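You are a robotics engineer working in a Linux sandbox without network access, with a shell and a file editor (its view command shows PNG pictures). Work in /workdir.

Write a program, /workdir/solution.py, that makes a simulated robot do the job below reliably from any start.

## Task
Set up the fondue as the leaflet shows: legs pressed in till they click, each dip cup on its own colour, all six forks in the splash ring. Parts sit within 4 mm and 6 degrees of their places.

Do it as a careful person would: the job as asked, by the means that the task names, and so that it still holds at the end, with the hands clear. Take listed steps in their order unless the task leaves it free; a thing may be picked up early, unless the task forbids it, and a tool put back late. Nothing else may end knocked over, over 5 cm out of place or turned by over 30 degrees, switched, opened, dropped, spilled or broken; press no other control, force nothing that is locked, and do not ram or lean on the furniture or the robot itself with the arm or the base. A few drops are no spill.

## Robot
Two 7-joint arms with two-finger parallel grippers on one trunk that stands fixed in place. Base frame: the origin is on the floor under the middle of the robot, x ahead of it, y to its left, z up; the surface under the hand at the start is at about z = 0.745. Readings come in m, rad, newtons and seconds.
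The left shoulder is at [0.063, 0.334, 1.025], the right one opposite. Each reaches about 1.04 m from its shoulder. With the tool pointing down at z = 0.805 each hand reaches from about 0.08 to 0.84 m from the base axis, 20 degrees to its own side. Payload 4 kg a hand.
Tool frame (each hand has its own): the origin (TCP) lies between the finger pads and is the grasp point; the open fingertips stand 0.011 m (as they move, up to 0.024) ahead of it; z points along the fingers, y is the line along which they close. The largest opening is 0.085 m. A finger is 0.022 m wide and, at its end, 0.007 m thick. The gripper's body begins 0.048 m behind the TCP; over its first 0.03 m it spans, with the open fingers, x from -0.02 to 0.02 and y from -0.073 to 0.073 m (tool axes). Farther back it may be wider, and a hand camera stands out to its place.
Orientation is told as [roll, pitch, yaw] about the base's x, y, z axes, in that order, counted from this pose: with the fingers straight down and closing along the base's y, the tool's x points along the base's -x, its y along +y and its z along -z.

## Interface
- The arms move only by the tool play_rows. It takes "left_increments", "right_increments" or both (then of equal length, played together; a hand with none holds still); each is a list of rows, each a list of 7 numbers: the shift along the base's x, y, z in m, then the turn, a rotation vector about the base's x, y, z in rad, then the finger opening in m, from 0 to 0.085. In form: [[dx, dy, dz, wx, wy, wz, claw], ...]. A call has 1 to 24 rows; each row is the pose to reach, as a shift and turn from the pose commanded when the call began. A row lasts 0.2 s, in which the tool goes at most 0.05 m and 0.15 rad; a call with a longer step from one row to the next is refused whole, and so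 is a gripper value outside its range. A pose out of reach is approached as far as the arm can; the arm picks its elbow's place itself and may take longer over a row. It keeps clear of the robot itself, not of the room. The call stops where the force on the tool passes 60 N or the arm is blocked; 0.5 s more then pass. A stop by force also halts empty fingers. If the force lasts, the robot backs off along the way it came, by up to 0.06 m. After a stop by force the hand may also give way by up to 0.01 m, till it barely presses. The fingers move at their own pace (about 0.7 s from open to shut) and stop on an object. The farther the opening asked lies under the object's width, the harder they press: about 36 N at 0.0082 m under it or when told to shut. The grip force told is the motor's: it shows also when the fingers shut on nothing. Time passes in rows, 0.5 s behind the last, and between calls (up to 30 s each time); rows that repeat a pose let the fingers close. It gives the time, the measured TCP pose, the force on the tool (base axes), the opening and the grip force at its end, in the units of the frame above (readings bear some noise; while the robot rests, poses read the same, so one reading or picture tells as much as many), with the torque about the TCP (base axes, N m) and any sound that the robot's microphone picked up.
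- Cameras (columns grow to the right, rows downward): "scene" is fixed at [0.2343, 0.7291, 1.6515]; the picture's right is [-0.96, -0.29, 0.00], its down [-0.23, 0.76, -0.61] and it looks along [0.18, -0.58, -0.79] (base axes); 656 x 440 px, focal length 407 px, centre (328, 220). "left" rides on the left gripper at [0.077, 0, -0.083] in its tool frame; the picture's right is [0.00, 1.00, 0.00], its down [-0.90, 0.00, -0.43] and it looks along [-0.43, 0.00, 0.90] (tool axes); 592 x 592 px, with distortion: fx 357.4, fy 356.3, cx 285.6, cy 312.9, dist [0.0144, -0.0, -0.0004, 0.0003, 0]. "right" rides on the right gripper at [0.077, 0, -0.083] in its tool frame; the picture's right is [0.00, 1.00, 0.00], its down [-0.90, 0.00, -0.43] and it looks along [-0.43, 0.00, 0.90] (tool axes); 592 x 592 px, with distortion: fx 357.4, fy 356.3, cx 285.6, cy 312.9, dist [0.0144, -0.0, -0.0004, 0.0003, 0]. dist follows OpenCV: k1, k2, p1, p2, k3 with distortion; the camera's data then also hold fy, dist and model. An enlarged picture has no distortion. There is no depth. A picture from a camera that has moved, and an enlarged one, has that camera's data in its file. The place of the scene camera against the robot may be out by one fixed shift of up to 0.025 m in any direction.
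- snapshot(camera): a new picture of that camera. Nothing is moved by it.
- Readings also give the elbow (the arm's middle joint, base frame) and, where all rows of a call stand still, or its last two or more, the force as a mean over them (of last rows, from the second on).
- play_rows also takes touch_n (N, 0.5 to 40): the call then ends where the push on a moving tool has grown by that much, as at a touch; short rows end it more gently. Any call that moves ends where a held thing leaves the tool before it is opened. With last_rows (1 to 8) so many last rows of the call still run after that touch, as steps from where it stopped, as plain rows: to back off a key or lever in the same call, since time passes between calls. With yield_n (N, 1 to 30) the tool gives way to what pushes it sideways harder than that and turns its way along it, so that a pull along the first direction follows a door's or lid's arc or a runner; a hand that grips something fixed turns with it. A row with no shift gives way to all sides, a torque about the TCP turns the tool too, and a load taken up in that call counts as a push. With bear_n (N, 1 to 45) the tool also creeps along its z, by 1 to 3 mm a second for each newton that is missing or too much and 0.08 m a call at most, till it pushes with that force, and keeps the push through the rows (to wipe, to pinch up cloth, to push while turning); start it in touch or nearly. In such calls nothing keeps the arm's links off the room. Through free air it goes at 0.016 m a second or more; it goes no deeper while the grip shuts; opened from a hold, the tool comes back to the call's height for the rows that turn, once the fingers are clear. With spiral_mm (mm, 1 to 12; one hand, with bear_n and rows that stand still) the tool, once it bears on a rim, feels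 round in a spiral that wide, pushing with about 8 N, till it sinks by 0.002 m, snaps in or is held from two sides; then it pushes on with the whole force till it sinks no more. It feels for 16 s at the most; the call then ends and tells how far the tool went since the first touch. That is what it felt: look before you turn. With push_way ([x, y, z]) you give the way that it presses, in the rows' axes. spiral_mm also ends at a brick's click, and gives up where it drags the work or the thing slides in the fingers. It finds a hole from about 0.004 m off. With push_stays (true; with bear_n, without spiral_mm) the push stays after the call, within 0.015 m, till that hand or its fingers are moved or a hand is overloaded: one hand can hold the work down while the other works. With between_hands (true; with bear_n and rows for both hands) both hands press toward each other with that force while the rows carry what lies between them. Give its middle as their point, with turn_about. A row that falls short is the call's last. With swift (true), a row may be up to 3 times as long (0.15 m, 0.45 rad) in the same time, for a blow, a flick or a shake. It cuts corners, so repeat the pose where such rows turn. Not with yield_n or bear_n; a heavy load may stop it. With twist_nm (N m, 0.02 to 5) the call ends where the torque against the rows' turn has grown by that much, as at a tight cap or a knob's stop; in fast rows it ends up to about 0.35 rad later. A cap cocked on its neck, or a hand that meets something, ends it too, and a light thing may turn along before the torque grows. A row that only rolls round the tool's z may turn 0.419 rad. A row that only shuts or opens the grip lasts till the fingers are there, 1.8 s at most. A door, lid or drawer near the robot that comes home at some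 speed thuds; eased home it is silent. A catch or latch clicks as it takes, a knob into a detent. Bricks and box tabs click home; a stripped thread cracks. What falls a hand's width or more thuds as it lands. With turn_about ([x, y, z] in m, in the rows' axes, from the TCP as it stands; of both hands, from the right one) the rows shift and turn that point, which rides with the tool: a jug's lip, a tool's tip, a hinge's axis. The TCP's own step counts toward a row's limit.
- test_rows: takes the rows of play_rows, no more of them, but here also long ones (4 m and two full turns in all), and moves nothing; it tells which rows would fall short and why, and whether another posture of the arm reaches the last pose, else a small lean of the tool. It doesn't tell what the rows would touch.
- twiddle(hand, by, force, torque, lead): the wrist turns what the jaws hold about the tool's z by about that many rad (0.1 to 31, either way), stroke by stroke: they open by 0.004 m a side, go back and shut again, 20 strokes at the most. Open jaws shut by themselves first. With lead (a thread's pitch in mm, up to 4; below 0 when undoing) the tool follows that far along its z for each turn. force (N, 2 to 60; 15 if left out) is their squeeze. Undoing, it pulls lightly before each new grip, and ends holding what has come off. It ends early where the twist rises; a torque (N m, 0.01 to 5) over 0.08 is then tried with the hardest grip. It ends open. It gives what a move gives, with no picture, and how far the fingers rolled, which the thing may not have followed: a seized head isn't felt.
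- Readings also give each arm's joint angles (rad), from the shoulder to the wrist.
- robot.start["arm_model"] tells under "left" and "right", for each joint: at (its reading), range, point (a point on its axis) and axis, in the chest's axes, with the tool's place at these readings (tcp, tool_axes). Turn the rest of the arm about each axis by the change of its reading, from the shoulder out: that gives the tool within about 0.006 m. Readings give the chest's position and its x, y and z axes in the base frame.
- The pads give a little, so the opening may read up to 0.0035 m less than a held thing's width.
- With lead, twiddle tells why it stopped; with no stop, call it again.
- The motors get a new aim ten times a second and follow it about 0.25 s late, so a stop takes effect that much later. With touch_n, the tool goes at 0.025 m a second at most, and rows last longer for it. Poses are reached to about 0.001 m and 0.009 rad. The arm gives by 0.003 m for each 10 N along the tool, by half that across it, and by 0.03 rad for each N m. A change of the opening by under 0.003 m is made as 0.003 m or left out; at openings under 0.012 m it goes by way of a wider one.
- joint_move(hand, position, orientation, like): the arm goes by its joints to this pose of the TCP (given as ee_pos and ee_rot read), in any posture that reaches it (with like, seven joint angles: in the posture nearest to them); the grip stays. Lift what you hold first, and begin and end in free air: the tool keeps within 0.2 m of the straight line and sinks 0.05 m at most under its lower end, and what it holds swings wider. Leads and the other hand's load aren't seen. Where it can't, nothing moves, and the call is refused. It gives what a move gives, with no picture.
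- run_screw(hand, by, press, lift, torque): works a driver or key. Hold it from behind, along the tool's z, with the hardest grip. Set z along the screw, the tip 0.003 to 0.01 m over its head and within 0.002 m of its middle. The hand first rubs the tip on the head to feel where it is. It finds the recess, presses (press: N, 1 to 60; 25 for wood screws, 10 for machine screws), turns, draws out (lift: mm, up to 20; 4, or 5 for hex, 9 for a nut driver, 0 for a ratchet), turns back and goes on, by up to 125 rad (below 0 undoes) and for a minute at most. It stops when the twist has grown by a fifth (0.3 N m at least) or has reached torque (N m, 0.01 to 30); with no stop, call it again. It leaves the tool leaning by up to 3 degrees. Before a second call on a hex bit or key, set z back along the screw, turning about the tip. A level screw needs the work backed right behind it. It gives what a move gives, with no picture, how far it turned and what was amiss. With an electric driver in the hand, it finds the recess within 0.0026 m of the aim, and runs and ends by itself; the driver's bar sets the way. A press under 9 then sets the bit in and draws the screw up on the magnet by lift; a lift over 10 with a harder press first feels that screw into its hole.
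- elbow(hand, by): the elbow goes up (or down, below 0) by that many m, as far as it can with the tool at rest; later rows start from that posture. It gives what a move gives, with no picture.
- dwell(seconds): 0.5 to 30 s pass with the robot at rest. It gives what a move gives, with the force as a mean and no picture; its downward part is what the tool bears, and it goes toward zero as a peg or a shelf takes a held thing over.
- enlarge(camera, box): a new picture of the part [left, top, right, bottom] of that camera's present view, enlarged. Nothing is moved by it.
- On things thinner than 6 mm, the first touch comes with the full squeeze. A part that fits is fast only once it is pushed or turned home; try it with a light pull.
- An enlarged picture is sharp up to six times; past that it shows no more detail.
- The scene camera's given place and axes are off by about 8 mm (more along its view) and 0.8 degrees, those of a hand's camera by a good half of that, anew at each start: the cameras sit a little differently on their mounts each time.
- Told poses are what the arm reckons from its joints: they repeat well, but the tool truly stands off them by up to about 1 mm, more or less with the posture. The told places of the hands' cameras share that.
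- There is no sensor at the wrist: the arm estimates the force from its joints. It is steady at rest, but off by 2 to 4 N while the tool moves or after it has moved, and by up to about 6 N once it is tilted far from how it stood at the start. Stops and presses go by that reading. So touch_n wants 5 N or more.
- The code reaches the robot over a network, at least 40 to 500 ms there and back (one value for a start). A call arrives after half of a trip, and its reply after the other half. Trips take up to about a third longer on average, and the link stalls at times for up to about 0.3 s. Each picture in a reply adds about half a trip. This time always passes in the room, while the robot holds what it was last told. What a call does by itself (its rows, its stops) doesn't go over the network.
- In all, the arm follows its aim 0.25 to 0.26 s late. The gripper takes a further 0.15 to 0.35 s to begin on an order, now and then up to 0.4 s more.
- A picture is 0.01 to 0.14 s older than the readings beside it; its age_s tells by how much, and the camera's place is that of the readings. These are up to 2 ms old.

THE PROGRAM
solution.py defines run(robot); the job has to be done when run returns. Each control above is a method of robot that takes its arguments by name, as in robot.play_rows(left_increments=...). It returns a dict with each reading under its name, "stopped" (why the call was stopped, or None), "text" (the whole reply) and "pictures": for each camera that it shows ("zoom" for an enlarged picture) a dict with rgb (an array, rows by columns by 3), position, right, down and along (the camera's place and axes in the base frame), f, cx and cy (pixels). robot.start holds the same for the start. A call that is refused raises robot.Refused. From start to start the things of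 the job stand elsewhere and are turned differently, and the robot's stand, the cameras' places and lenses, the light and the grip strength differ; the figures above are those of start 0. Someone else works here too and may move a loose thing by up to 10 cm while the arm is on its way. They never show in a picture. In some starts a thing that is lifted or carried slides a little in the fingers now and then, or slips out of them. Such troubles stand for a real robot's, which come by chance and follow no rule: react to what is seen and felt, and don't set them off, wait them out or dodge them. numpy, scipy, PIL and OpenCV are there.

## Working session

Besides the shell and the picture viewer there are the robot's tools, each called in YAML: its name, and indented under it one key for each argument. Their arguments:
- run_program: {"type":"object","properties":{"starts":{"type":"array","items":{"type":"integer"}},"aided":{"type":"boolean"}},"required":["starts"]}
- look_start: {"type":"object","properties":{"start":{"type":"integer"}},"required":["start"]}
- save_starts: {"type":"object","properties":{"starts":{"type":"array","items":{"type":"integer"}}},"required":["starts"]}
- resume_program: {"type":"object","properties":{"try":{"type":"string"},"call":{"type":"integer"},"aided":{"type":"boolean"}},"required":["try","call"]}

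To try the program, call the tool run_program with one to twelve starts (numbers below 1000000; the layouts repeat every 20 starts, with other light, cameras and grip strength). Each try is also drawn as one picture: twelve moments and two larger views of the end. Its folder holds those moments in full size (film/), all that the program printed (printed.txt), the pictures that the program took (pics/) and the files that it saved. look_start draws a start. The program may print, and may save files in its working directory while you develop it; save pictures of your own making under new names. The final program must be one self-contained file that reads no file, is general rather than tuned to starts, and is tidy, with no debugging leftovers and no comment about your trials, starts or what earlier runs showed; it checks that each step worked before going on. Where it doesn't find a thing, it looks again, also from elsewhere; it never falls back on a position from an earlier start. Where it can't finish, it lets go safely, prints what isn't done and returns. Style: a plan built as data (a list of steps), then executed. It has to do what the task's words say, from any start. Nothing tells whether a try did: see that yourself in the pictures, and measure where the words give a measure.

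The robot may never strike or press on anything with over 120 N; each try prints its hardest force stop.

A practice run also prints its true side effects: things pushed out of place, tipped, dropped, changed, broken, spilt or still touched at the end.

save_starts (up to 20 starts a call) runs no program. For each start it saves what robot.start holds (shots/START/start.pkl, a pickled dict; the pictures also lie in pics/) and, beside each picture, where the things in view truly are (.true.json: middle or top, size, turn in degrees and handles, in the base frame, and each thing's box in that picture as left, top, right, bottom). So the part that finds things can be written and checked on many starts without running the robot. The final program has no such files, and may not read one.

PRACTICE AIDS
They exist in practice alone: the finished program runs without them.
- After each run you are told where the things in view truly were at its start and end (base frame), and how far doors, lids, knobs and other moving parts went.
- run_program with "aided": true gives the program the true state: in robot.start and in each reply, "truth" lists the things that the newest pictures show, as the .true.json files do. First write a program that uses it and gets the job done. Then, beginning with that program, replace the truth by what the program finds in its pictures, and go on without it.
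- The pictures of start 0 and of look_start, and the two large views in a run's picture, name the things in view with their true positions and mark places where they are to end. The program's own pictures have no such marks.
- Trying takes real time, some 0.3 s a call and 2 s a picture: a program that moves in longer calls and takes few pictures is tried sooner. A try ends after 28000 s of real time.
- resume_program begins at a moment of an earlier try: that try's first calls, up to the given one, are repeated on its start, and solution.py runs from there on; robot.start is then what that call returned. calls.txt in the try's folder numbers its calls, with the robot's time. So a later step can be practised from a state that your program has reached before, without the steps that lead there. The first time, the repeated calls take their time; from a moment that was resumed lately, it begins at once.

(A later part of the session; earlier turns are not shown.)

run_program:
  starts: [0,2,4,5,6,7,8,12]

```text
start 0: the program ran to its end; ended at 435 s after 271 calls; force stops 0; side effects: none; picture: runs/013_start0/film.png
truly, at the start (base frame, m): fondue board middle [0.397, 0.009, 0.755], turned -93.0 degrees; burner cup middle [0.266, 0.283, 0.762], turned -99.0 degrees; flame regulator middle [0.391, 0.237, 0.756], turned 18.0 degrees; pot ring middle [0.327, 0.408, 0.751], turned 1.0 degrees; fondue pot middle [0.339, -0.243, 0.787], turned 1.0 degrees; splash ring middle [0.581, 0.489, 0.756], turned 43.0 degrees; fondue fork middle [0.523, -0.234, 0.842], turned -83.0 degrees; fondue fork middle [0.528, -0.278, 0.842], turned -83.0 degrees; fondue fork middle [0.533, -0.323, 0.842], turned -83.0 degrees; fondue fork middle [0.573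, -0.228, 0.842], turned -83.0 degrees; fondue fork middle [0.578, -0.273, 0.842], turned -83.0 degrees; fondue fork middle [0.583, -0.317, 0.842], turned -83.0 degrees; green dip cup middle [0.594, -0.032, 0.765], turned -90.0 degrees; yellow dip cup middle [0.583, 0.052, 0.765], turned -106.0 degrees; blue dip cup middle [0.579, 0.154, 0.765], turned -67.0 degrees; white dip cup middle [0.557, -0.135, 0.765], turned 106.0 degrees
truly, at the end (base frame, m): fondue board middle [0.397, 0.009, 0.755], turned -93.0 degrees; burner cup middle [0.396, 0.01, 0.77], turned -131.0 degrees; pot ring middle [0.327, 0.408, 0.751], turned 1.0 degrees; fondue pot middle [0.339, -0.243, 0.787], turned 1.0 degrees; splash ring middle [0.581, 0.489, 0.756], turned 43.0 degrees; fondue fork middle [0.523, -0.234, 0.842], turned -83.0 degrees; fondue fork middle [0.528, -0.278, 0.842], turned -83.0 degrees; fondue fork middle [0.533, -0.323, 0.842], turned -83.0 degrees; fondue fork middle [0.573, -0.228, 0.842], turned -83.0 degrees; fondue fork middle [0.578, -0.273, 0.842], turned -83.0 degrees; fondue fork middle [0.583, -0.317, 0.842], turned -83.0 degrees; green dip cup middle [0.594, -0.032, 0.765], turned -90.0 degrees; yellow dip cup middle [0.657, 0.004, 0.765], turned -114.0 degrees; blue dip cup middle [0.453, 0.129, 0.773], turned -70.0 degrees; white dip cup middle [0.44, -0.115, 0.773], turned 118.0 degrees; stand leg middle [0.363, 0.077, 0.793], turned -118.0 degrees
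yellow dip cup: the part is not in the fingers
yellow dip cup: the part was not found
yellow dip cup: the part was not found
yellow dip cup: the part was not found
yellow dip cup: the part was not found
yellow dip cup: the part was not found
Stopped: gave up on the yellow dip cup
Not done: yellow dip cup, green dip cup, pot ring, pot, splash ring, fork 1, fork 2, fork 3, fork 4, fork 5, fork 6

start 2: the program ran to its end; ended at 801 s after 390 calls; force stops 0; side effects: none; picture: runs/013_start2/film.png
truly, at the start (base frame, m): fondue board middle [0.481, 0.089, 0.755], turned -90.0 degrees; burner cup middle [0.349, 0.319, 0.762], turned 26.0 degrees; flame regulator middle [0.462, 0.344, 0.756], turned -93.0 degrees; pot ring middle [0.43, 0.468, 0.751], turned 177.0 degrees; fondue pot middle [0.397, -0.257, 0.787], turned -72.0 degrees; splash ring middle [0.665, 0.473, 0.756], turned 21.0 degrees; fondue fork middle [0.551, -0.165, 0.842], turned -88.0 degrees; fondue fork middle [0.553, -0.21, 0.842], turned -88.0 degrees; fondue fork middle [0.555, -0.255, 0.842], turned -88.0 degrees; fondue fork middle [0.601, -0.163, 0.842], turned -88.0 degrees; fondue fork middle [0.603, -0.208, 0.842], turned -88.0 degrees; fondue fork middle [0.604, -0.253, 0.842], turned -88.0 degrees; green dip cup middle [0.658, -0.02, 0.765], turned 151.0 degrees; yellow dip cup middle [0.671, 0.095, 0.765], turned 71.0 degrees; blue dip cup middle [0.651, 0.183, 0.765], turned -123.0 degrees; white dip cup middle [0.68, -0.151, 0.765], turned -153.0 degrees
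truly, at the end (base frame, m): fondue board middle [0.481, 0.089, 0.755], turned -90.0 degrees; burner cup middle [0.481, 0.089, 0.77], turned -4.0 degrees; flame regulator middle [0.48, 0.089, 0.79], turned -120.0 degrees; pot ring middle [0.475, 0.078, 0.827], turned 151.0 degrees; fondue pot middle [0.494, 0.052, 0.869], turned -69.0 degrees; splash ring middle [0.48, 0.09, 0.916], turned -29.0 degrees; fondue fork middle [0.48, 0.137, 0.928], turned -29.0 degrees; fondue fork middle [0.52, 0.114, 0.928], turned -43.0 degrees; fondue fork middle [0.52, 0.067, 0.928], turned -75.0 degrees; fondue fork middle [0.439, 0.113, 0.928], turned -27.0 degrees; fondue fork middle [0.441, 0.066, 0.928], turned -57.0 degrees; fondue fork middle [0.48, 0.044, 0.928], turned -132.0 degrees; green dip cup middle [0.429, 0.211, 0.773], turned 166.0 degrees; yellow dip cup middle [0.431, -0.034, 0.773], turned 57.0 degrees; blue dip cup middle [0.53, 0.212, 0.773], turned -123.0 degrees; white dip cup middle [0.532, -0.032, 0.773], turned -138.0 degrees
pot ring: the part does not sit right
fork 4: the part is not in the fingers
The fondue is set up.

start 4: the program ran to its end; ended at 740 s after 399 calls; force stops 0; side effects: none; picture: runs/013_start4/film.png
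truly, at the start (base frame, m): fondue board middle [0.459, 0.1, 0.755], turned -86.0 degrees; burner cup middle [0.354, 0.406, 0.762], turned 37.0 degrees; flame regulator middle [0.451, 0.325, 0.756], turned -122.0 degrees; pot ring middle [0.362, 0.566, 0.751], turned -5.0 degrees; fondue pot middle [0.378, -0.335, 0.787], turned -78.0 degrees; splash ring middle [0.58, 0.478, 0.756], turned 49.0 degrees; fondue fork middle [0.518, -0.181, 0.842], turned -93.0 degrees; fondue fork middle [0.516, -0.225, 0.842], turned -93.0 degrees; fondue fork middle [0.514, -0.27, 0.842], turned -93.0 degrees; fondue fork middle [0.568, -0.183, 0.842], turned -93.0 degrees; fondue fork middle [0.566, -0.228, 0.842], turned -93.0 degrees; fondue fork middle [0.564, -0.273, 0.842], turned -93.0 degrees; green dip cup middle [0.294, 0.059, 0.765], turned 25.0 degrees; yellow dip cup middle [0.615, 0.157, 0.765], turned -88.0 degrees; blue dip cup middle [0.654, -0.064, 0.765], turned -163.0 degrees; white dip cup middle [0.657, -0.227, 0.765], turned -62.0 degrees
truly, at the end (base frame, m): fondue board middle [0.46, 0.1, 0.755], turned -86.0 degrees; pot ring middle [0.472, 0.1, 0.827], turned -86.0 degrees; fondue pot middle [0.476, 0.063, 0.869], turned -66.0 degrees; splash ring middle [0.459, 0.099, 0.916], turned 34.0 degrees; fondue fork middle [0.418, 0.119, 0.928], turned -14.0 degrees; fondue fork middle [0.5, 0.079, 0.928], turned -74.0 degrees; fondue fork middle [0.463, 0.053, 0.928], turned 31.0 degrees; fondue fork middle [0.456, 0.145, 0.928], turned -44.0 degrees; fondue fork middle [0.497, 0.125, 0.928], turned -59.0 degrees; fondue fork middle [0.421, 0.074, 0.928], turned -118.0 degrees; green dip cup middle [0.401, 0.218, 0.773], turned 59.0 degrees; yellow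 dip cup middle [0.418, -0.025, 0.773], turned -54.0 degrees; blue dip cup middle [0.501, 0.225, 0.773], turned -159.0 degrees; white dip cup middle [0.517, -0.018, 0.773], turned -43.0 degrees; stand leg middle [0.426, 0.031, 0.793], turned -107.0 degrees; stand leg middle [0.535, 0.105, 0.793], turned -122.0 degrees
pot: the arm was stopped on its way
pot: the part was not found
pot: the part was not found
The fondue is set up.

start 5: the program ran to its end; ended at 660 s after 387 calls; force stops 0; side effects: none; picture: runs/013_start5/film.png
truly, at the start (base frame, m): fondue board middle [0.397, 0.142, 0.755], turned -85.0 degrees; burner cup middle [0.262, 0.421, 0.762], turned -7.0 degrees; flame regulator middle [0.363, 0.364, 0.756], turned -22.0 degrees; pot ring middle [0.346, 0.591, 0.751], turned -127.0 degrees; fondue pot middle [0.339, -0.213, 0.787], turned -78.0 degrees; splash ring middle [0.574, 0.578, 0.756], turned 107.0 degrees; fondue fork middle [0.585, -0.042, 0.842], turned -89.0 degrees; fondue fork middle [0.585, -0.087, 0.842], turned -89.0 degrees; fondue fork middle [0.586, -0.132, 0.842], turned -89.0 degrees; fondue fork middle [0.635, -0.041, 0.842], turned -89.0 degrees; fondue fork middle [0.635, -0.086, 0.842], turned -89.0 degrees; fondue fork middle [0.636, -0.131, 0.842], turned -89.0 degrees; green dip cup middle [0.585, 0.27, 0.765], turned -175.0 degrees; yellow dip cup middle [0.573, 0.15, 0.765], turned -178.0 degrees; blue dip cup middle [0.634, 0.363, 0.765], turned -118.0 degrees; white dip cup middle [0.619, -0.229, 0.765], turned -112.0 degrees
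truly, at the end (base frame, m): fondue board middle [0.397, 0.142, 0.755], turned -85.0 degrees; burner cup middle [0.397, 0.143, 0.77], turned -41.0 degrees; flame regulator middle [0.397, 0.144, 0.79], turned -55.0 degrees; pot ring middle [0.392, 0.131, 0.827], turned 155.0 degrees; fondue pot middle [0.414, 0.107, 0.869], turned -64.0 degrees; splash ring middle [0.397, 0.143, 0.916], turned 34.0 degrees; fondue fork middle [0.356, 0.164, 0.928], turned -84.0 degrees; fondue fork middle [0.359, 0.117, 0.928], turned -114.0 degrees; fondue fork middle [0.435, 0.169, 0.928], turned -10.0 degrees; fondue fork middle [0.394, 0.189, 0.928], turned -136.0 degrees; fondue fork middle [0.439, 0.123, 0.928], turned -84.0 degrees; fondue fork middle [0.401, 0.097, 0.928], turned -39.0 degrees; green dip cup middle [0.336, 0.259, 0.773], turned 175.0 degrees; yellow dip cup middle [0.358, 0.016, 0.773], turned -158.0 degrees; blue dip cup middle [0.435, 0.268, 0.773], turned -129.0 degrees; white dip cup middle [0.458, 0.025, 0.773], turned -92.0 degrees
burner cup: the part is not where it was
pot: the part does not sit right
The fondue is set up.

start 6: the program ran to its end; ended at 618 s after 375 calls; force stops 0; side effects: none; picture: runs/013_start6/film.png
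truly, at the start (base frame, m): fondue board middle [0.371, 0.133, 0.755], turned -81.0 degrees; burner cup middle [0.362, 0.406, 0.762], turned 89.0 degrees; flame regulator middle [0.273, 0.475, 0.756], turned 54.0 degrees; pot ring middle [0.424, 0.572, 0.751], turned 84.0 degrees; fondue pot middle [0.339, -0.153, 0.787], turned 5.0 degrees; splash ring middle [0.661, 0.522, 0.756], turned -134.0 degrees; fondue fork middle [0.49, -0.1, 0.842], turned -90.0 degrees; fondue fork middle [0.49, -0.145, 0.842], turned -90.0 degrees; fondue fork middle [0.49, -0.19, 0.842], turned -90.0 degrees; fondue fork middle [0.54, -0.1, 0.842], turned -90.0 degrees; fondue fork middle [0.54, -0.145, 0.842], turned -90.0 degrees; fondue fork middle [0.54, -0.19, 0.842], turned -90.0 degrees; green dip cup middle [0.605, 0.059, 0.765], turned -97.0 degrees; yellow dip cup middle [0.566, 0.144, 0.765], turned -96.0 degrees; blue dip cup middle [0.602, 0.258, 0.765], turned -60.0 degrees; white dip cup middle [0.64, -0.062, 0.765], turned 122.0 degrees
truly, at the end (base frame, m): fondue board middle [0.371, 0.133, 0.755], turned -81.0 degrees; pot ring middle [0.364, 0.143, 0.827], turned 39.0 degrees; fondue pot middle [0.392, 0.099, 0.869], turned -62.0 degrees; splash ring middle [0.373, 0.134, 0.916], turned 159.0 degrees; fondue fork middle [0.367, 0.18, 0.928], turned -66.0 degrees; fondue fork middle [0.409, 0.163, 0.928], turned -66.0 degrees; fondue fork middle [0.338, 0.105, 0.928], turned -126.0 degrees; fondue fork middle [0.331, 0.15, 0.928], turned -21.0 degrees; fondue fork middle [0.381, 0.089, 0.928], turned 9.0 degrees; fondue fork middle [0.416, 0.118, 0.928], turned -66.0 degrees; green dip cup middle [0.302, 0.245, 0.773], turned -102.0 degrees; yellow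 dip cup middle [0.342, 0.004, 0.773], turned -146.0 degrees; blue dip cup middle [0.401, 0.262, 0.773], turned -66.0 degrees; white dip cup middle [0.441, 0.02, 0.773], turned 116.0 degrees; fork stand middle [0.515, -0.145, 0.791], turned -90.0 degrees
burner cup: the arm was stopped on its way
The fondue is set up.

start 7: the program ran to its end; ended at 1075 s after 541 calls; force stops 0; side effects: none; picture: runs/013_start7/film.png
truly, at the start (base frame, m): fondue board middle [0.482, -0.059, 0.755], turned -94.0 degrees; burner cup middle [0.34, 0.162, 0.762], turned 24.0 degrees; flame regulator middle [0.451, 0.165, 0.756], turned -106.0 degrees; pot ring middle [0.369, 0.329, 0.751], turned -21.0 degrees; fondue pot middle [0.371, -0.379, 0.787], turned -92.0 degrees; splash ring middle [0.637, 0.342, 0.756], turned -71.0 degrees; fondue fork middle [0.495, -0.342, 0.842], turned -85.0 degrees; fondue fork middle [0.499, -0.387, 0.842], turned -85.0 degrees; fondue fork middle [0.502, -0.431, 0.842], turned -85.0 degrees; fondue fork middle [0.545, -0.338, 0.842], turned -85.0 degrees; fondue fork middle [0.549, -0.383, 0.842], turned -85.0 degrees; fondue fork middle [0.552, -0.428, 0.842], turned -85.0 degrees; green dip cup middle [0.674, -0.153, 0.765], turned 142.0 degrees; yellow dip cup middle [0.742, 0.178, 0.765], turned 67.0 degrees; blue dip cup middle [0.678, -0.001, 0.765], turned 158.0 degrees; white dip cup middle [0.664, -0.312, 0.765], turned -151.0 degrees
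truly, at the end (base frame, m): fondue board middle [0.482, -0.059, 0.755], turned -94.0 degrees; burner cup middle [0.482, -0.059, 0.77], turned 20.0 degrees; flame regulator middle [0.483, -0.06, 0.79], turned -123.0 degrees; pot ring middle [0.495, -0.061, 0.827], turned -93.0 degrees; fondue pot middle [0.485, -0.099, 0.869], turned -86.0 degrees; splash ring middle [0.482, -0.058, 0.916], turned -103.0 degrees; fondue fork middle [0.492, -0.013, 0.928], turned -55.0 degrees; fondue fork middle [0.526, -0.044, 0.928], turned -56.0 degrees; fondue fork middle [0.516, -0.089, 0.928], turned -57.0 degrees; fondue fork middle [0.448, -0.026, 0.928], turned -18.0 degrees; fondue fork middle [0.438, -0.071, 0.928], turned -92.0 degrees; fondue fork middle [0.472, -0.102, 0.928], turned -128.0 degrees; green dip cup middle [0.439, 0.065, 0.773], turned 109.0 degrees; yellow dip cup middle [0.425, -0.179, 0.773], turned 42.0 degrees; blue dip cup middle [0.54, 0.059, 0.773], turned 169.0 degrees; white dip cup middle [0.525, -0.184, 0.782], turned -125.0 degrees
yellow dip cup: the fingers did not close on the part
pot: the part does not sit right
white dip cup: it has left its seat
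white dip cup: no grasp reaches the part
yellow dip cup: it has left its seat
white dip cup: it has left its seat
fork 1: it has left its seat
fork 2: it has left its seat
fork 3: it has left its seat
fork 4: it has left its seat
fork 5: it has left its seat
white dip cup: the part does not sit right
fork 6: it has left its seat
white dip cup: the part is not where it was
fork 4: it has left its seat
white dip cup: no grasp reaches the part
fork 1: it has left its seat
fork 2: it has left its seat
white dip cup: the part was not found
yellow dip cup: it has left its seat
fork 3: it has left its seat
fork 4: it has left its seat
Stopped: gave up on the white dip cup
Not done: white dip cup, yellow dip cup, fork 1, fork 2, fork 3, fork 4, fork 5, fork 6

start 8: the program ran to its end; ended at 827 s after 487 calls; force stops 0; side effects: none; picture: runs/013_start8/film.png
truly, at the start (base frame, m): fondue board middle [0.375, 0.015, 0.755], turned -91.0 degrees; burner cup middle [0.315, 0.254, 0.762], turned 42.0 degrees; flame regulator middle [0.4, 0.26, 0.756], turned -90.0 degrees; pot ring middle [0.335, 0.446, 0.751], turned -112.0 degrees; fondue pot middle [0.342, -0.295, 0.787], turned 174.0 degrees; splash ring middle [0.532, 0.461, 0.756], turned -76.0 degrees; fondue fork middle [0.493, -0.194, 0.842], turned -87.0 degrees; fondue fork middle [0.496, -0.239, 0.842], turned -87.0 degrees; fondue fork middle [0.498, -0.284, 0.842], turned -87.0 degrees; fondue fork middle [0.543, -0.191, 0.842], turned -87.0 degrees; fondue fork middle [0.546, -0.236, 0.842], turned -87.0 degrees; fondue fork middle [0.548, -0.281, 0.842], turned -87.0 degrees; green dip cup middle [0.56, -0.033, 0.765], turned 126.0 degrees; yellow dip cup middle [0.565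, 0.061, 0.765], turned -104.0 degrees; blue dip cup middle [0.584, 0.167, 0.765], turned -71.0 degrees; white dip cup middle [0.668, -0.24, 0.765], turned 89.0 degrees
truly, at the end (base frame, m): fondue board middle [0.375, 0.015, 0.755], turned -91.0 degrees; burner cup middle [0.374, 0.014, 0.77], turned 11.0 degrees; pot ring middle [0.368, 0.004, 0.827], turned 148.0 degrees; fondue pot middle [0.387, -0.023, 0.869], turned -71.0 degrees; splash ring middle [0.374, 0.015, 0.916], turned -94.0 degrees; fondue fork middle [0.411, -0.011, 0.928], turned 179.0 degrees; fondue fork middle [0.332, -0.005, 0.928], turned -106.0 degrees; fondue fork middle [0.377, 0.06, 0.928], turned -48.0 degrees; fondue fork middle [0.371, -0.032, 0.928], turned -79.0 degrees; fondue fork middle [0.415, 0.035, 0.928], turned -49.0 degrees; fondue fork middle [0.335, 0.041, 0.928], turned -31.0 degrees; green dip cup middle [0.328, 0.138, 0.773], turned 124.0 degrees; yellow dip cup middle [0.322, -0.106, 0.773], turned -91.0 degrees; blue dip cup middle [0.428, 0.135, 0.773], turned -72.0 degrees; white dip cup middle [0.421, -0.109, 0.773], turned 103.0 degrees; stand leg middle [0.339, 0.081, 0.793], turned -117.0 degrees
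flame regulator: the fingers did not close on the part
fork 5: the part is not in the fingers
fork 4: it has left its seat
fork 4: the part was not found
fork 4: the part was not found
fork 4: the part was not found
fork 4: the part was not found
fork 4: the part was not found
Stopped: gave up on the fork 4
Not done: fork 4

start 12: the program ran to its end; ended at 644 s after 359 calls; force stops 0; side effects: none; picture: runs/013_start12/film.png
truly, at the start (base frame, m): fondue board middle [0.559, 0.06, 0.755], turned -90.0 degrees; burner cup middle [0.405, 0.135, 0.762], turned 91.0 degrees; flame regulator middle [0.508, 0.343, 0.756], turned 167.0 degrees; pot ring middle [0.557, 0.516, 0.751], turned 13.0 degrees; fondue pot middle [0.52, -0.284, 0.787], turned 80.0 degrees; splash ring middle [0.793, 0.526, 0.756], turned 146.0 degrees; fondue fork middle [0.64, -0.15, 0.842], turned -90.0 degrees; fondue fork middle [0.64, -0.195, 0.842], turned -90.0 degrees; fondue fork middle [0.64, -0.24, 0.842], turned -90.0 degrees; fondue fork middle [0.69, -0.15, 0.842], turned -90.0 degrees; fondue fork middle [0.69, -0.195, 0.842], turned -90.0 degrees; fondue fork middle [0.69, -0.24, 0.842], turned -90.0 degrees; green dip cup middle [0.738, 0.062, 0.765], turned -56.0 degrees; yellow dip cup middle [0.755, -0.055, 0.765], turned 37.0 degrees; blue dip cup middle [0.73, 0.196, 0.765], turned -167.0 degrees; white dip cup middle [0.804, -0.206, 0.765], turned -156.0 degrees
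truly, at the end (base frame, m): fondue board middle [0.559, 0.06, 0.755], turned -90.0 degrees; pot ring middle [0.572, 0.06, 0.827], turned -89.0 degrees; fondue pot middle [0.572, 0.024, 0.869], turned -69.0 degrees; splash ring middle [0.558, 0.061, 0.916], turned 90.0 degrees; fondue fork middle [0.559, 0.107, 0.928], turned -45.0 degrees; fondue fork middle [0.598, 0.085, 0.928], turned -60.0 degrees; fondue fork middle [0.518, 0.038, 0.928], turned -75.0 degrees; fondue fork middle [0.557, 0.015, 0.928], turned -120.0 degrees; fondue fork middle [0.598, 0.038, 0.928], turned -75.0 degrees; green dip cup middle [0.508, 0.18, 0.773], turned -8.0 degrees; yellow dip cup middle [0.509, -0.062, 0.773], turned 37.0 degrees; blue dip cup middle [0.608, 0.182, 0.773], turned -166.0 degrees; white dip cup middle [0.609, -0.062, 0.773], turned -81.0 degrees; stand leg middle [0.635, 0.06, 0.793], turned -109.0 degrees
The fondue is set up.
```

```bash
cd /workdir && ls && ls runs | tail -20 && wc -l dev/p*.py dev/debug.py
```

```text
dev
pics
runs
shots
solution.py
start0
010_start0
010_start1
010_start3
010_start9
012_start0
012_start12
012_start2
012_start4
012_start5
012_start6
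012_start7
012_start8
013_start0
013_start12
013_start2
013_start4
013_start5
013_start6
013_start7
013_start8
  125 dev/p1_base.py
  140 dev/p2_parts.py
  200 dev/p3_see.py
  133 dev/p4_arm.py
  155 dev/p5_find.py
  193 dev/p6_room.py
  372 dev/p7_job.py
   48 dev/plansim.py
  101 dev/debug.py
 1467 total
```

```bash
cd /workdir && cat dev/p1_base.py dev/p2_parts.py
```

```text
"""Set up the fondue set as its leaflet shows.

The hand cameras are first calibrated on the board and the table is surveyed. Each part
is then found by fitting its known edges to the pictures, measured again in the hand,
lowered into its seat by feel and checked by eye.
"""
from collections import Counter
from copy import copy
from dataclasses import dataclass, field
from itertools import permutations, product

import cv2
import numpy as np
from numpy.linalg import inv as inverse
from scipy.ndimage import maximum_filter
from scipy.optimize import least_squares
from scipy.spatial.transform import Rotation

MM = 0.001
DEG = np.pi / 180
UP = np.array([0.0, 0.0, 1.0])
TABLE = 0.745


class Failed(Exception):
    """A step did not work out."""


# ---------------------------------------------------------------- poses (4 x 4 matrices)

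def frame(position=(0, 0, 0), axes=np.eye(3)):
    pose = np.eye(4)
    pose[:3, :3], pose[:3, 3] = axes, position
    return pose


def turn(vector):
    return Rotation.from_rotvec(vector).as_matrix()


def upright(x, y, z, yaw=0.0):
    c, s = np.cos(yaw), np.sin(yaw)
    return frame((x, y, z), [[c, -s, 0], [s, c, 0], [0, 0, 1]])


def raised(pose, height):
    return frame((0, 0, height)) @ pose


def carry(pose, points):
    return np.asarray(points) @ pose[:3, :3].T + pose[:3, 3]


def nudge(pose, change, pivot):
    """Shift a pose by change[:3] and turn it by change[3:] about the pivot frame's origin and axes."""
    return pivot @ frame(change[:3], turn(change[3:])) @ inverse(pivot) @ pose


def difference(pose, start):
    """The shift and the rotation vector that lead from start to pose."""
    return pose[:3, 3] - start[:3, 3], Rotation.from_matrix(pose[:3, :3] @ start[:3, :3].T).as_rotvec()


def gap(a, b):
    return np.linalg.norm(a[:2, 3] - b[:2, 3])


def yaw_of(pose):
    return np.arctan2(pose[1, 0], pose[0, 0])


def tilt_of(pose):
    return np.arccos(np.clip(pose[2, 2], -1, 1))


def wrap(angle, period=2 * np.pi):
    return (angle + period / 2) % period - period / 2


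def unit(vectors):
    return vectors / np.maximum(np.linalg.norm(vectors, axis=-1, keepdims=True), 1e-12)


def around(count, radius, first=0.0):
    angles = first + 2 * np.pi * np.arange(count) / count
    return list(zip(radius * np.cos(angles), radius * np.sin(angles)))


# ---------------------------------------------------------------- the hand

FINGERS_DOWN = np.diag([-1.0, 1.0, -1.0])
CAMERA = frame((0.077, 0, -0.083), unit(np.array([[0, 1, 0], [-0.903, 0, -0.43], [-0.43, 0, 0.903]])).T)
WIDEST = 0.085


def hand_axes(yaw, lean=0.0):
    """Fingers down, turned by yaw, then leant about their closing line toward the camera's side."""
    return turn(yaw * UP) @ turn((0, -lean, 0)) @ FINGERS_DOWN


def fingertip(opening):
    """How far the fingertips stand ahead of the TCP: they swing on links."""
    link = 0.0575
    return link * np.sqrt(1 - (opening / 2 / link - 0.1) ** 2) - 0.0332


def finger_blocks(opening):
    """Convex blocks round the two fingers and their links, as points in the tool frame."""
    pad, tip = opening / 2, fingertip(opening)
    finger = [(0.011, pad, pad + 0.007, tip), (0.011, pad, pad + 0.012, tip - 0.008),
              (0.011, pad, pad + 0.016, tip - 0.022), (0.011, pad, pad + 0.019, tip - 0.038)]
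    links = [(0.014, pad + 0.006, pad + 0.022, tip - 0.028), (0.020, pad, pad + 0.036, tip - 0.048),
             (0.020, 0.004, 0.070, -0.066)]
    return [np.array([(sx * x, side * y, z) for x, inner, outer, z in slices
                      for y in (inner, outer) for sx in (-1, 0, 1)])
            for slices in (finger, links) for side in (-1, 1)]


def hand_points(opening):
    """Points on the outside of the fingers, the gripper's body and the camera."""
    body = [(x, y, z) for x, y in around(8, 0.045) for z in (-0.08, -0.14, -0.2, -0.3)]
    camera = [(x, y, z) for x, z in ((0.058, -0.072), (0.092, -0.062), (0.105, -0.09)) for y in (-0.02, 0, 0.02)]
    return np.vstack(finger_blocks(opening) + [body, camera])


# ---------------------------------------------------------------- the parts

WHOLE, NEAR, FAR = "whole", "near", "far"


@dataclass
class Shape:
    """The edges by which a thing is seen, in mm, in its own frame (origin under its axis)."""
    circles: list = field(default_factory=list)  # x, y, z, radius, the half that shows
    rods: list = field(default_factory=list)     # one end, other end, radius
    lines: list = field(default_factory=list)    # one end, other end

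    @property
    def round(self):
        """The edges that look the same however the thing is turned."""
        return Shape([circle for circle in self.circles if circle[:2] == (0, 0)],
                     [rod for rod in self.rods if rod[0][:2] == (0, 0)])

    @property
    def marks(self):
        """The edges that tell how the thing is turned."""
        return Shape([circle for circle in self.circles if circle[:2] != (0, 0)],
                     [rod for rod in self.rods if rod[0][:2] != (0, 0)], self.lines)

    def outline(self, eyes, density=1.0):
        """Edge points and their directions (eyes x points x 3) as seen from each of the eyes."""
        eyes = np.atleast_2d(eyes) / MM
        points, ways = [], []
        for x, y, z, radius, half in self.circles:
            count = max(6, int(density * min(16 + 1.6 * radius, 90) * (1 if half == WHOLE else 0.5)))
            bearing = np.arctan2(eyes[:, 1] - y, eyes[:, 0] - x)[:, None] + (np.pi if half == FAR else 0)
            spread = np.pi * (1 - 1 / count) if half == WHOLE else 1.3
            angles = bearing + np.linspace(-spread, spread, count)
            cos, sin = np.cos(angles), np.sin(angles)
            points.append(np.stack([x + radius * cos, y + radius * sin, z + 0 * cos], -1))
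            ways.append(np.stack([-sin, cos, 0 * cos], -1))
        for start, end, radius in self.rods + [(*line, 0) for line in self.lines]:
            axis = np.subtract(end, start)
            count = max(3, int(density * min(np.linalg.norm(axis) / 2.5, 30)))
            middle = np.linspace(start, end, count)
            side = radius * unit(np.cross(axis, eyes - start))[:, None]
            for sign in (-1, 1) if radius else (1,):
                points.append(middle + sign * side)
                ways.append(np.broadcast_to(unit(axis), points[-1].shape))
        return np.concatenate(points, 1) * MM, np.concatenate(ways, 1)


@dataclass(frozen=True, eq=False)
class Kind:
    """A kind of part. Lengths are in mm, in the part's own frame."""
    shape: Shape
    bulk: list               # upright cylinders that enclose it: x, y, radius, bottom, top
    folds: int = 0           # in how many turns about its axis it looks the same; 0 if round
    dark: bool = False
    skin: tuple = (0, 0)     # radius and height of a circle that shows its colour
    width: float = 0         # across the grip
    grip: tuple = (0, 0)     # the lowest and highest level that the pads cover
    wall: float = 0          # radius of the wall that is pinched; 0 if it is taken across its middle
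    bearings: tuple = tuple(range(0, 360, 15))  # where a finger may stand, in degrees
    level: float = 0         # how high above the table it stands before the job
    holder: tuple = ()       # radius and height of what it then stands in
    entry: float = 13        # how far it sinks into its seat

    @property
    def top(self):
        return max(cylinder[4] for cylinder in self.bulk) * MM

    @property
    def core(self):
        return self.bulk[0][2] * MM

    @property
    def radius(self):
        return max(np.hypot(x, y) + radius for x, y, radius, _, _ in self.bulk) * MM

    def blocks(self):
        return [MM * np.array([(x + dx, y + dy, z) for dx, dy in around(16, radius) for z in (bottom, top)])
                for x, y, radius, bottom, top in self.bulk]


def rims(*circles):
    return [(0, 0, z, radius, half) for z, radius, half in circles]


BOARD_TOP = 21
LEG_SHOULDER = 68
CUP_SEATS = [(122, 50), (-122, 50), (122, -50), (-122, -50)]
LEG_SEATS = around(3, 76, 90 * DEG)
SLEEVES = around(6, 46)
HOLLOWS = [(0, 0, 29.7)] + [(x, y, 22.7) for x, y in CUP_SEATS] + [(x, y, 7.3) for x, y in LEG_SEATS]

HOLLOW = Shape(rims((BOARD_TOP, 22.7, WHOLE)))
BOARD = Kind(
    Shape([(x, y, BOARD_TOP, radius, WHOLE) for x, y, radius in HOLLOWS],
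          lines=[((-148, y, BOARD_TOP), (148, y, BOARD_TOP)) for y in (-98, 98)]
          + [((x, -86, BOARD_TOP), (x, 86, BOARD_TOP)) for x in (-160, 160)]),
    bulk=[(x, y, 30, 0, BOARD_TOP) for x in np.linspace(-134, 134, 9) for y in np.linspace(-72, 72, 5)], folds=1)
BURNER = Kind(
    Shape(rims((33.6, 28.9, WHOLE), (32.7, 25.7, FAR), (34, 26.2, NEAR))),
    bulk=[(0, 0, 29, 0, 34)], skin=(27.6, 33.7), width=58, grip=(18, 34))
REGULATOR = Kind(
    Shape(rims((10, 29, FAR), (8, 29, NEAR), (20.6, 11.4, WHOLE), (20.6, 13.6, FAR))
          + [(x, y, 10.1, 2.95, WHOLE) for x, y in around(12, 21.6)]),
    bulk=[(0, 0, 29, 0, 10), (0, 0, 14, 10, 21)], folds=12, dark=True, skin=(27, 10), width=27.5, grip=(11.8, 21), entry=7)
LEG = Kind(
    Shape(rims((68, 6.9, WHOLE), (68, 3.5, NEAR), (80, 1.5, WHOLE)),
          rods=[((0, 0, 15), (0, 0, 66), 6.9), ((0, 0, 69.5), (0, 0, 76), 3.5)]),
    bulk=[(0, 0, 7, 0, 80)], dark=True, skin=(0, 45), width=14, grip=(38, 68), level=4, holder=(32, 16))
CUP = Kind(
    Shape(rims((40.2, 26.95, WHOLE), (40.2, 23.45, WHOLE))),
    bulk=[(0, 0, 27, 0, 40)], skin=(25.2, 40.2), width=53, grip=(25, 40))
POT_RING = Kind(
    Shape(rims((11.2, 60.1, FAR), (0.5, 60.1, NEAR), (0, 52, FAR), (9.8, 52, NEAR))
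          + [(x, y, z, radius, half) for x, y in LEG_SEATS
             for z, radius, half in ((11.3, 9.5, FAR), (0, 9.5, NEAR), (11.3, 5.6, WHOLE))]),
    bulk=[(0, 0, 60, 0, 12)] + [(x, y, 9.5, 0, 12) for x, y in LEG_SEATS], folds=3, dark=True, skin=(57, 11.3),
    width=8.5, grip=(2, 12), wall=56, bearings=tuple(lug + off for lug in (90, 210, 330) for off in (35, 60, 85)))
POT = Kind(
    Shape(rims((84.5, 63.7, WHOLE), (84.5, 66.5, WHOLE)),
          rods=[((92, 0, 63.4), (138, 0, 63.4), 10.9)] + 3 * [((70, 0, 63.4), (81, 0, 63.4), 6.9)],
          lines=2 * [((82, -4, 70), (82, 4, 70))]),
    bulk=[(0, 0, 67, 0, 85)] + [(x, 0, 13, 51, 74) for x in range(80, 140, 14)], folds=1, skin=(65.2, 84.5),
    width=4.5, grip=(53, 85), wall=65.5, bearings=tuple(range(30, 331, 15)), entry=8)
SPLASH_RING = Kind(
    Shape(rims((10, 68, WHOLE), (22.8, 25.75, WHOLE), (22.8, 28.3, FAR))
          + [(x, y, z, radius, WHOLE) for x, y in SLEEVES for z, radius in ((17.2, 4.5), (18.7, 5.9))]),
    bulk=[(0, 0, 68, 0, 10), (0, 0, 29, 10, 23)], folds=6, skin=(60, 10), width=57, grip=(12, 23),
    bearings=tuple(range(30, 360, 60)), entry=8)
FORK = Kind(
    Shape(rims((170, 5, WHOLE), (80, 6.3, NEAR)), rods=[((0, 0, 84), (0, 0, 162), 6.7)]),
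    bulk=[(0, 0, 7, 66, 170), (0, 0, 3.5, 0, 66)], dark=True, skin=(0, 130), width=14, grip=(143, 170),
    level=12, holder=(36, 92), entry=78)
HELD_LEG = Shape(rims((68, 6.9, NEAR), (68, 3.5, NEAR), (80, 1.5, WHOLE), (2, 6.9, NEAR)),
                 rods=[((0, 0, 4), (0, 0, 34), 6.8), ((0, 0, 69.5), (0, 0, 76), 3.5)])
HELD_FORK = Shape(rims((170, 5, WHOLE), (80, 6.3, NEAR), (66.6, 3.4, NEAR)),
                  rods=[((0, 0, 84), (0, 0, 135), 6.7), ((0, 0, 24), (0, 0, 60), 1.72)])
WHEN_HELD = {LEG: HELD_LEG, FORK: HELD_FORK}
LEAFLET = Shape(lines=[((0, -205, 5), (0, 205, 5)), ((48, -195, 88), (48, 195, 88))]
                + [((0, y, 5), (140, y, 247)) for y in (-210.5, 210.5)])
```

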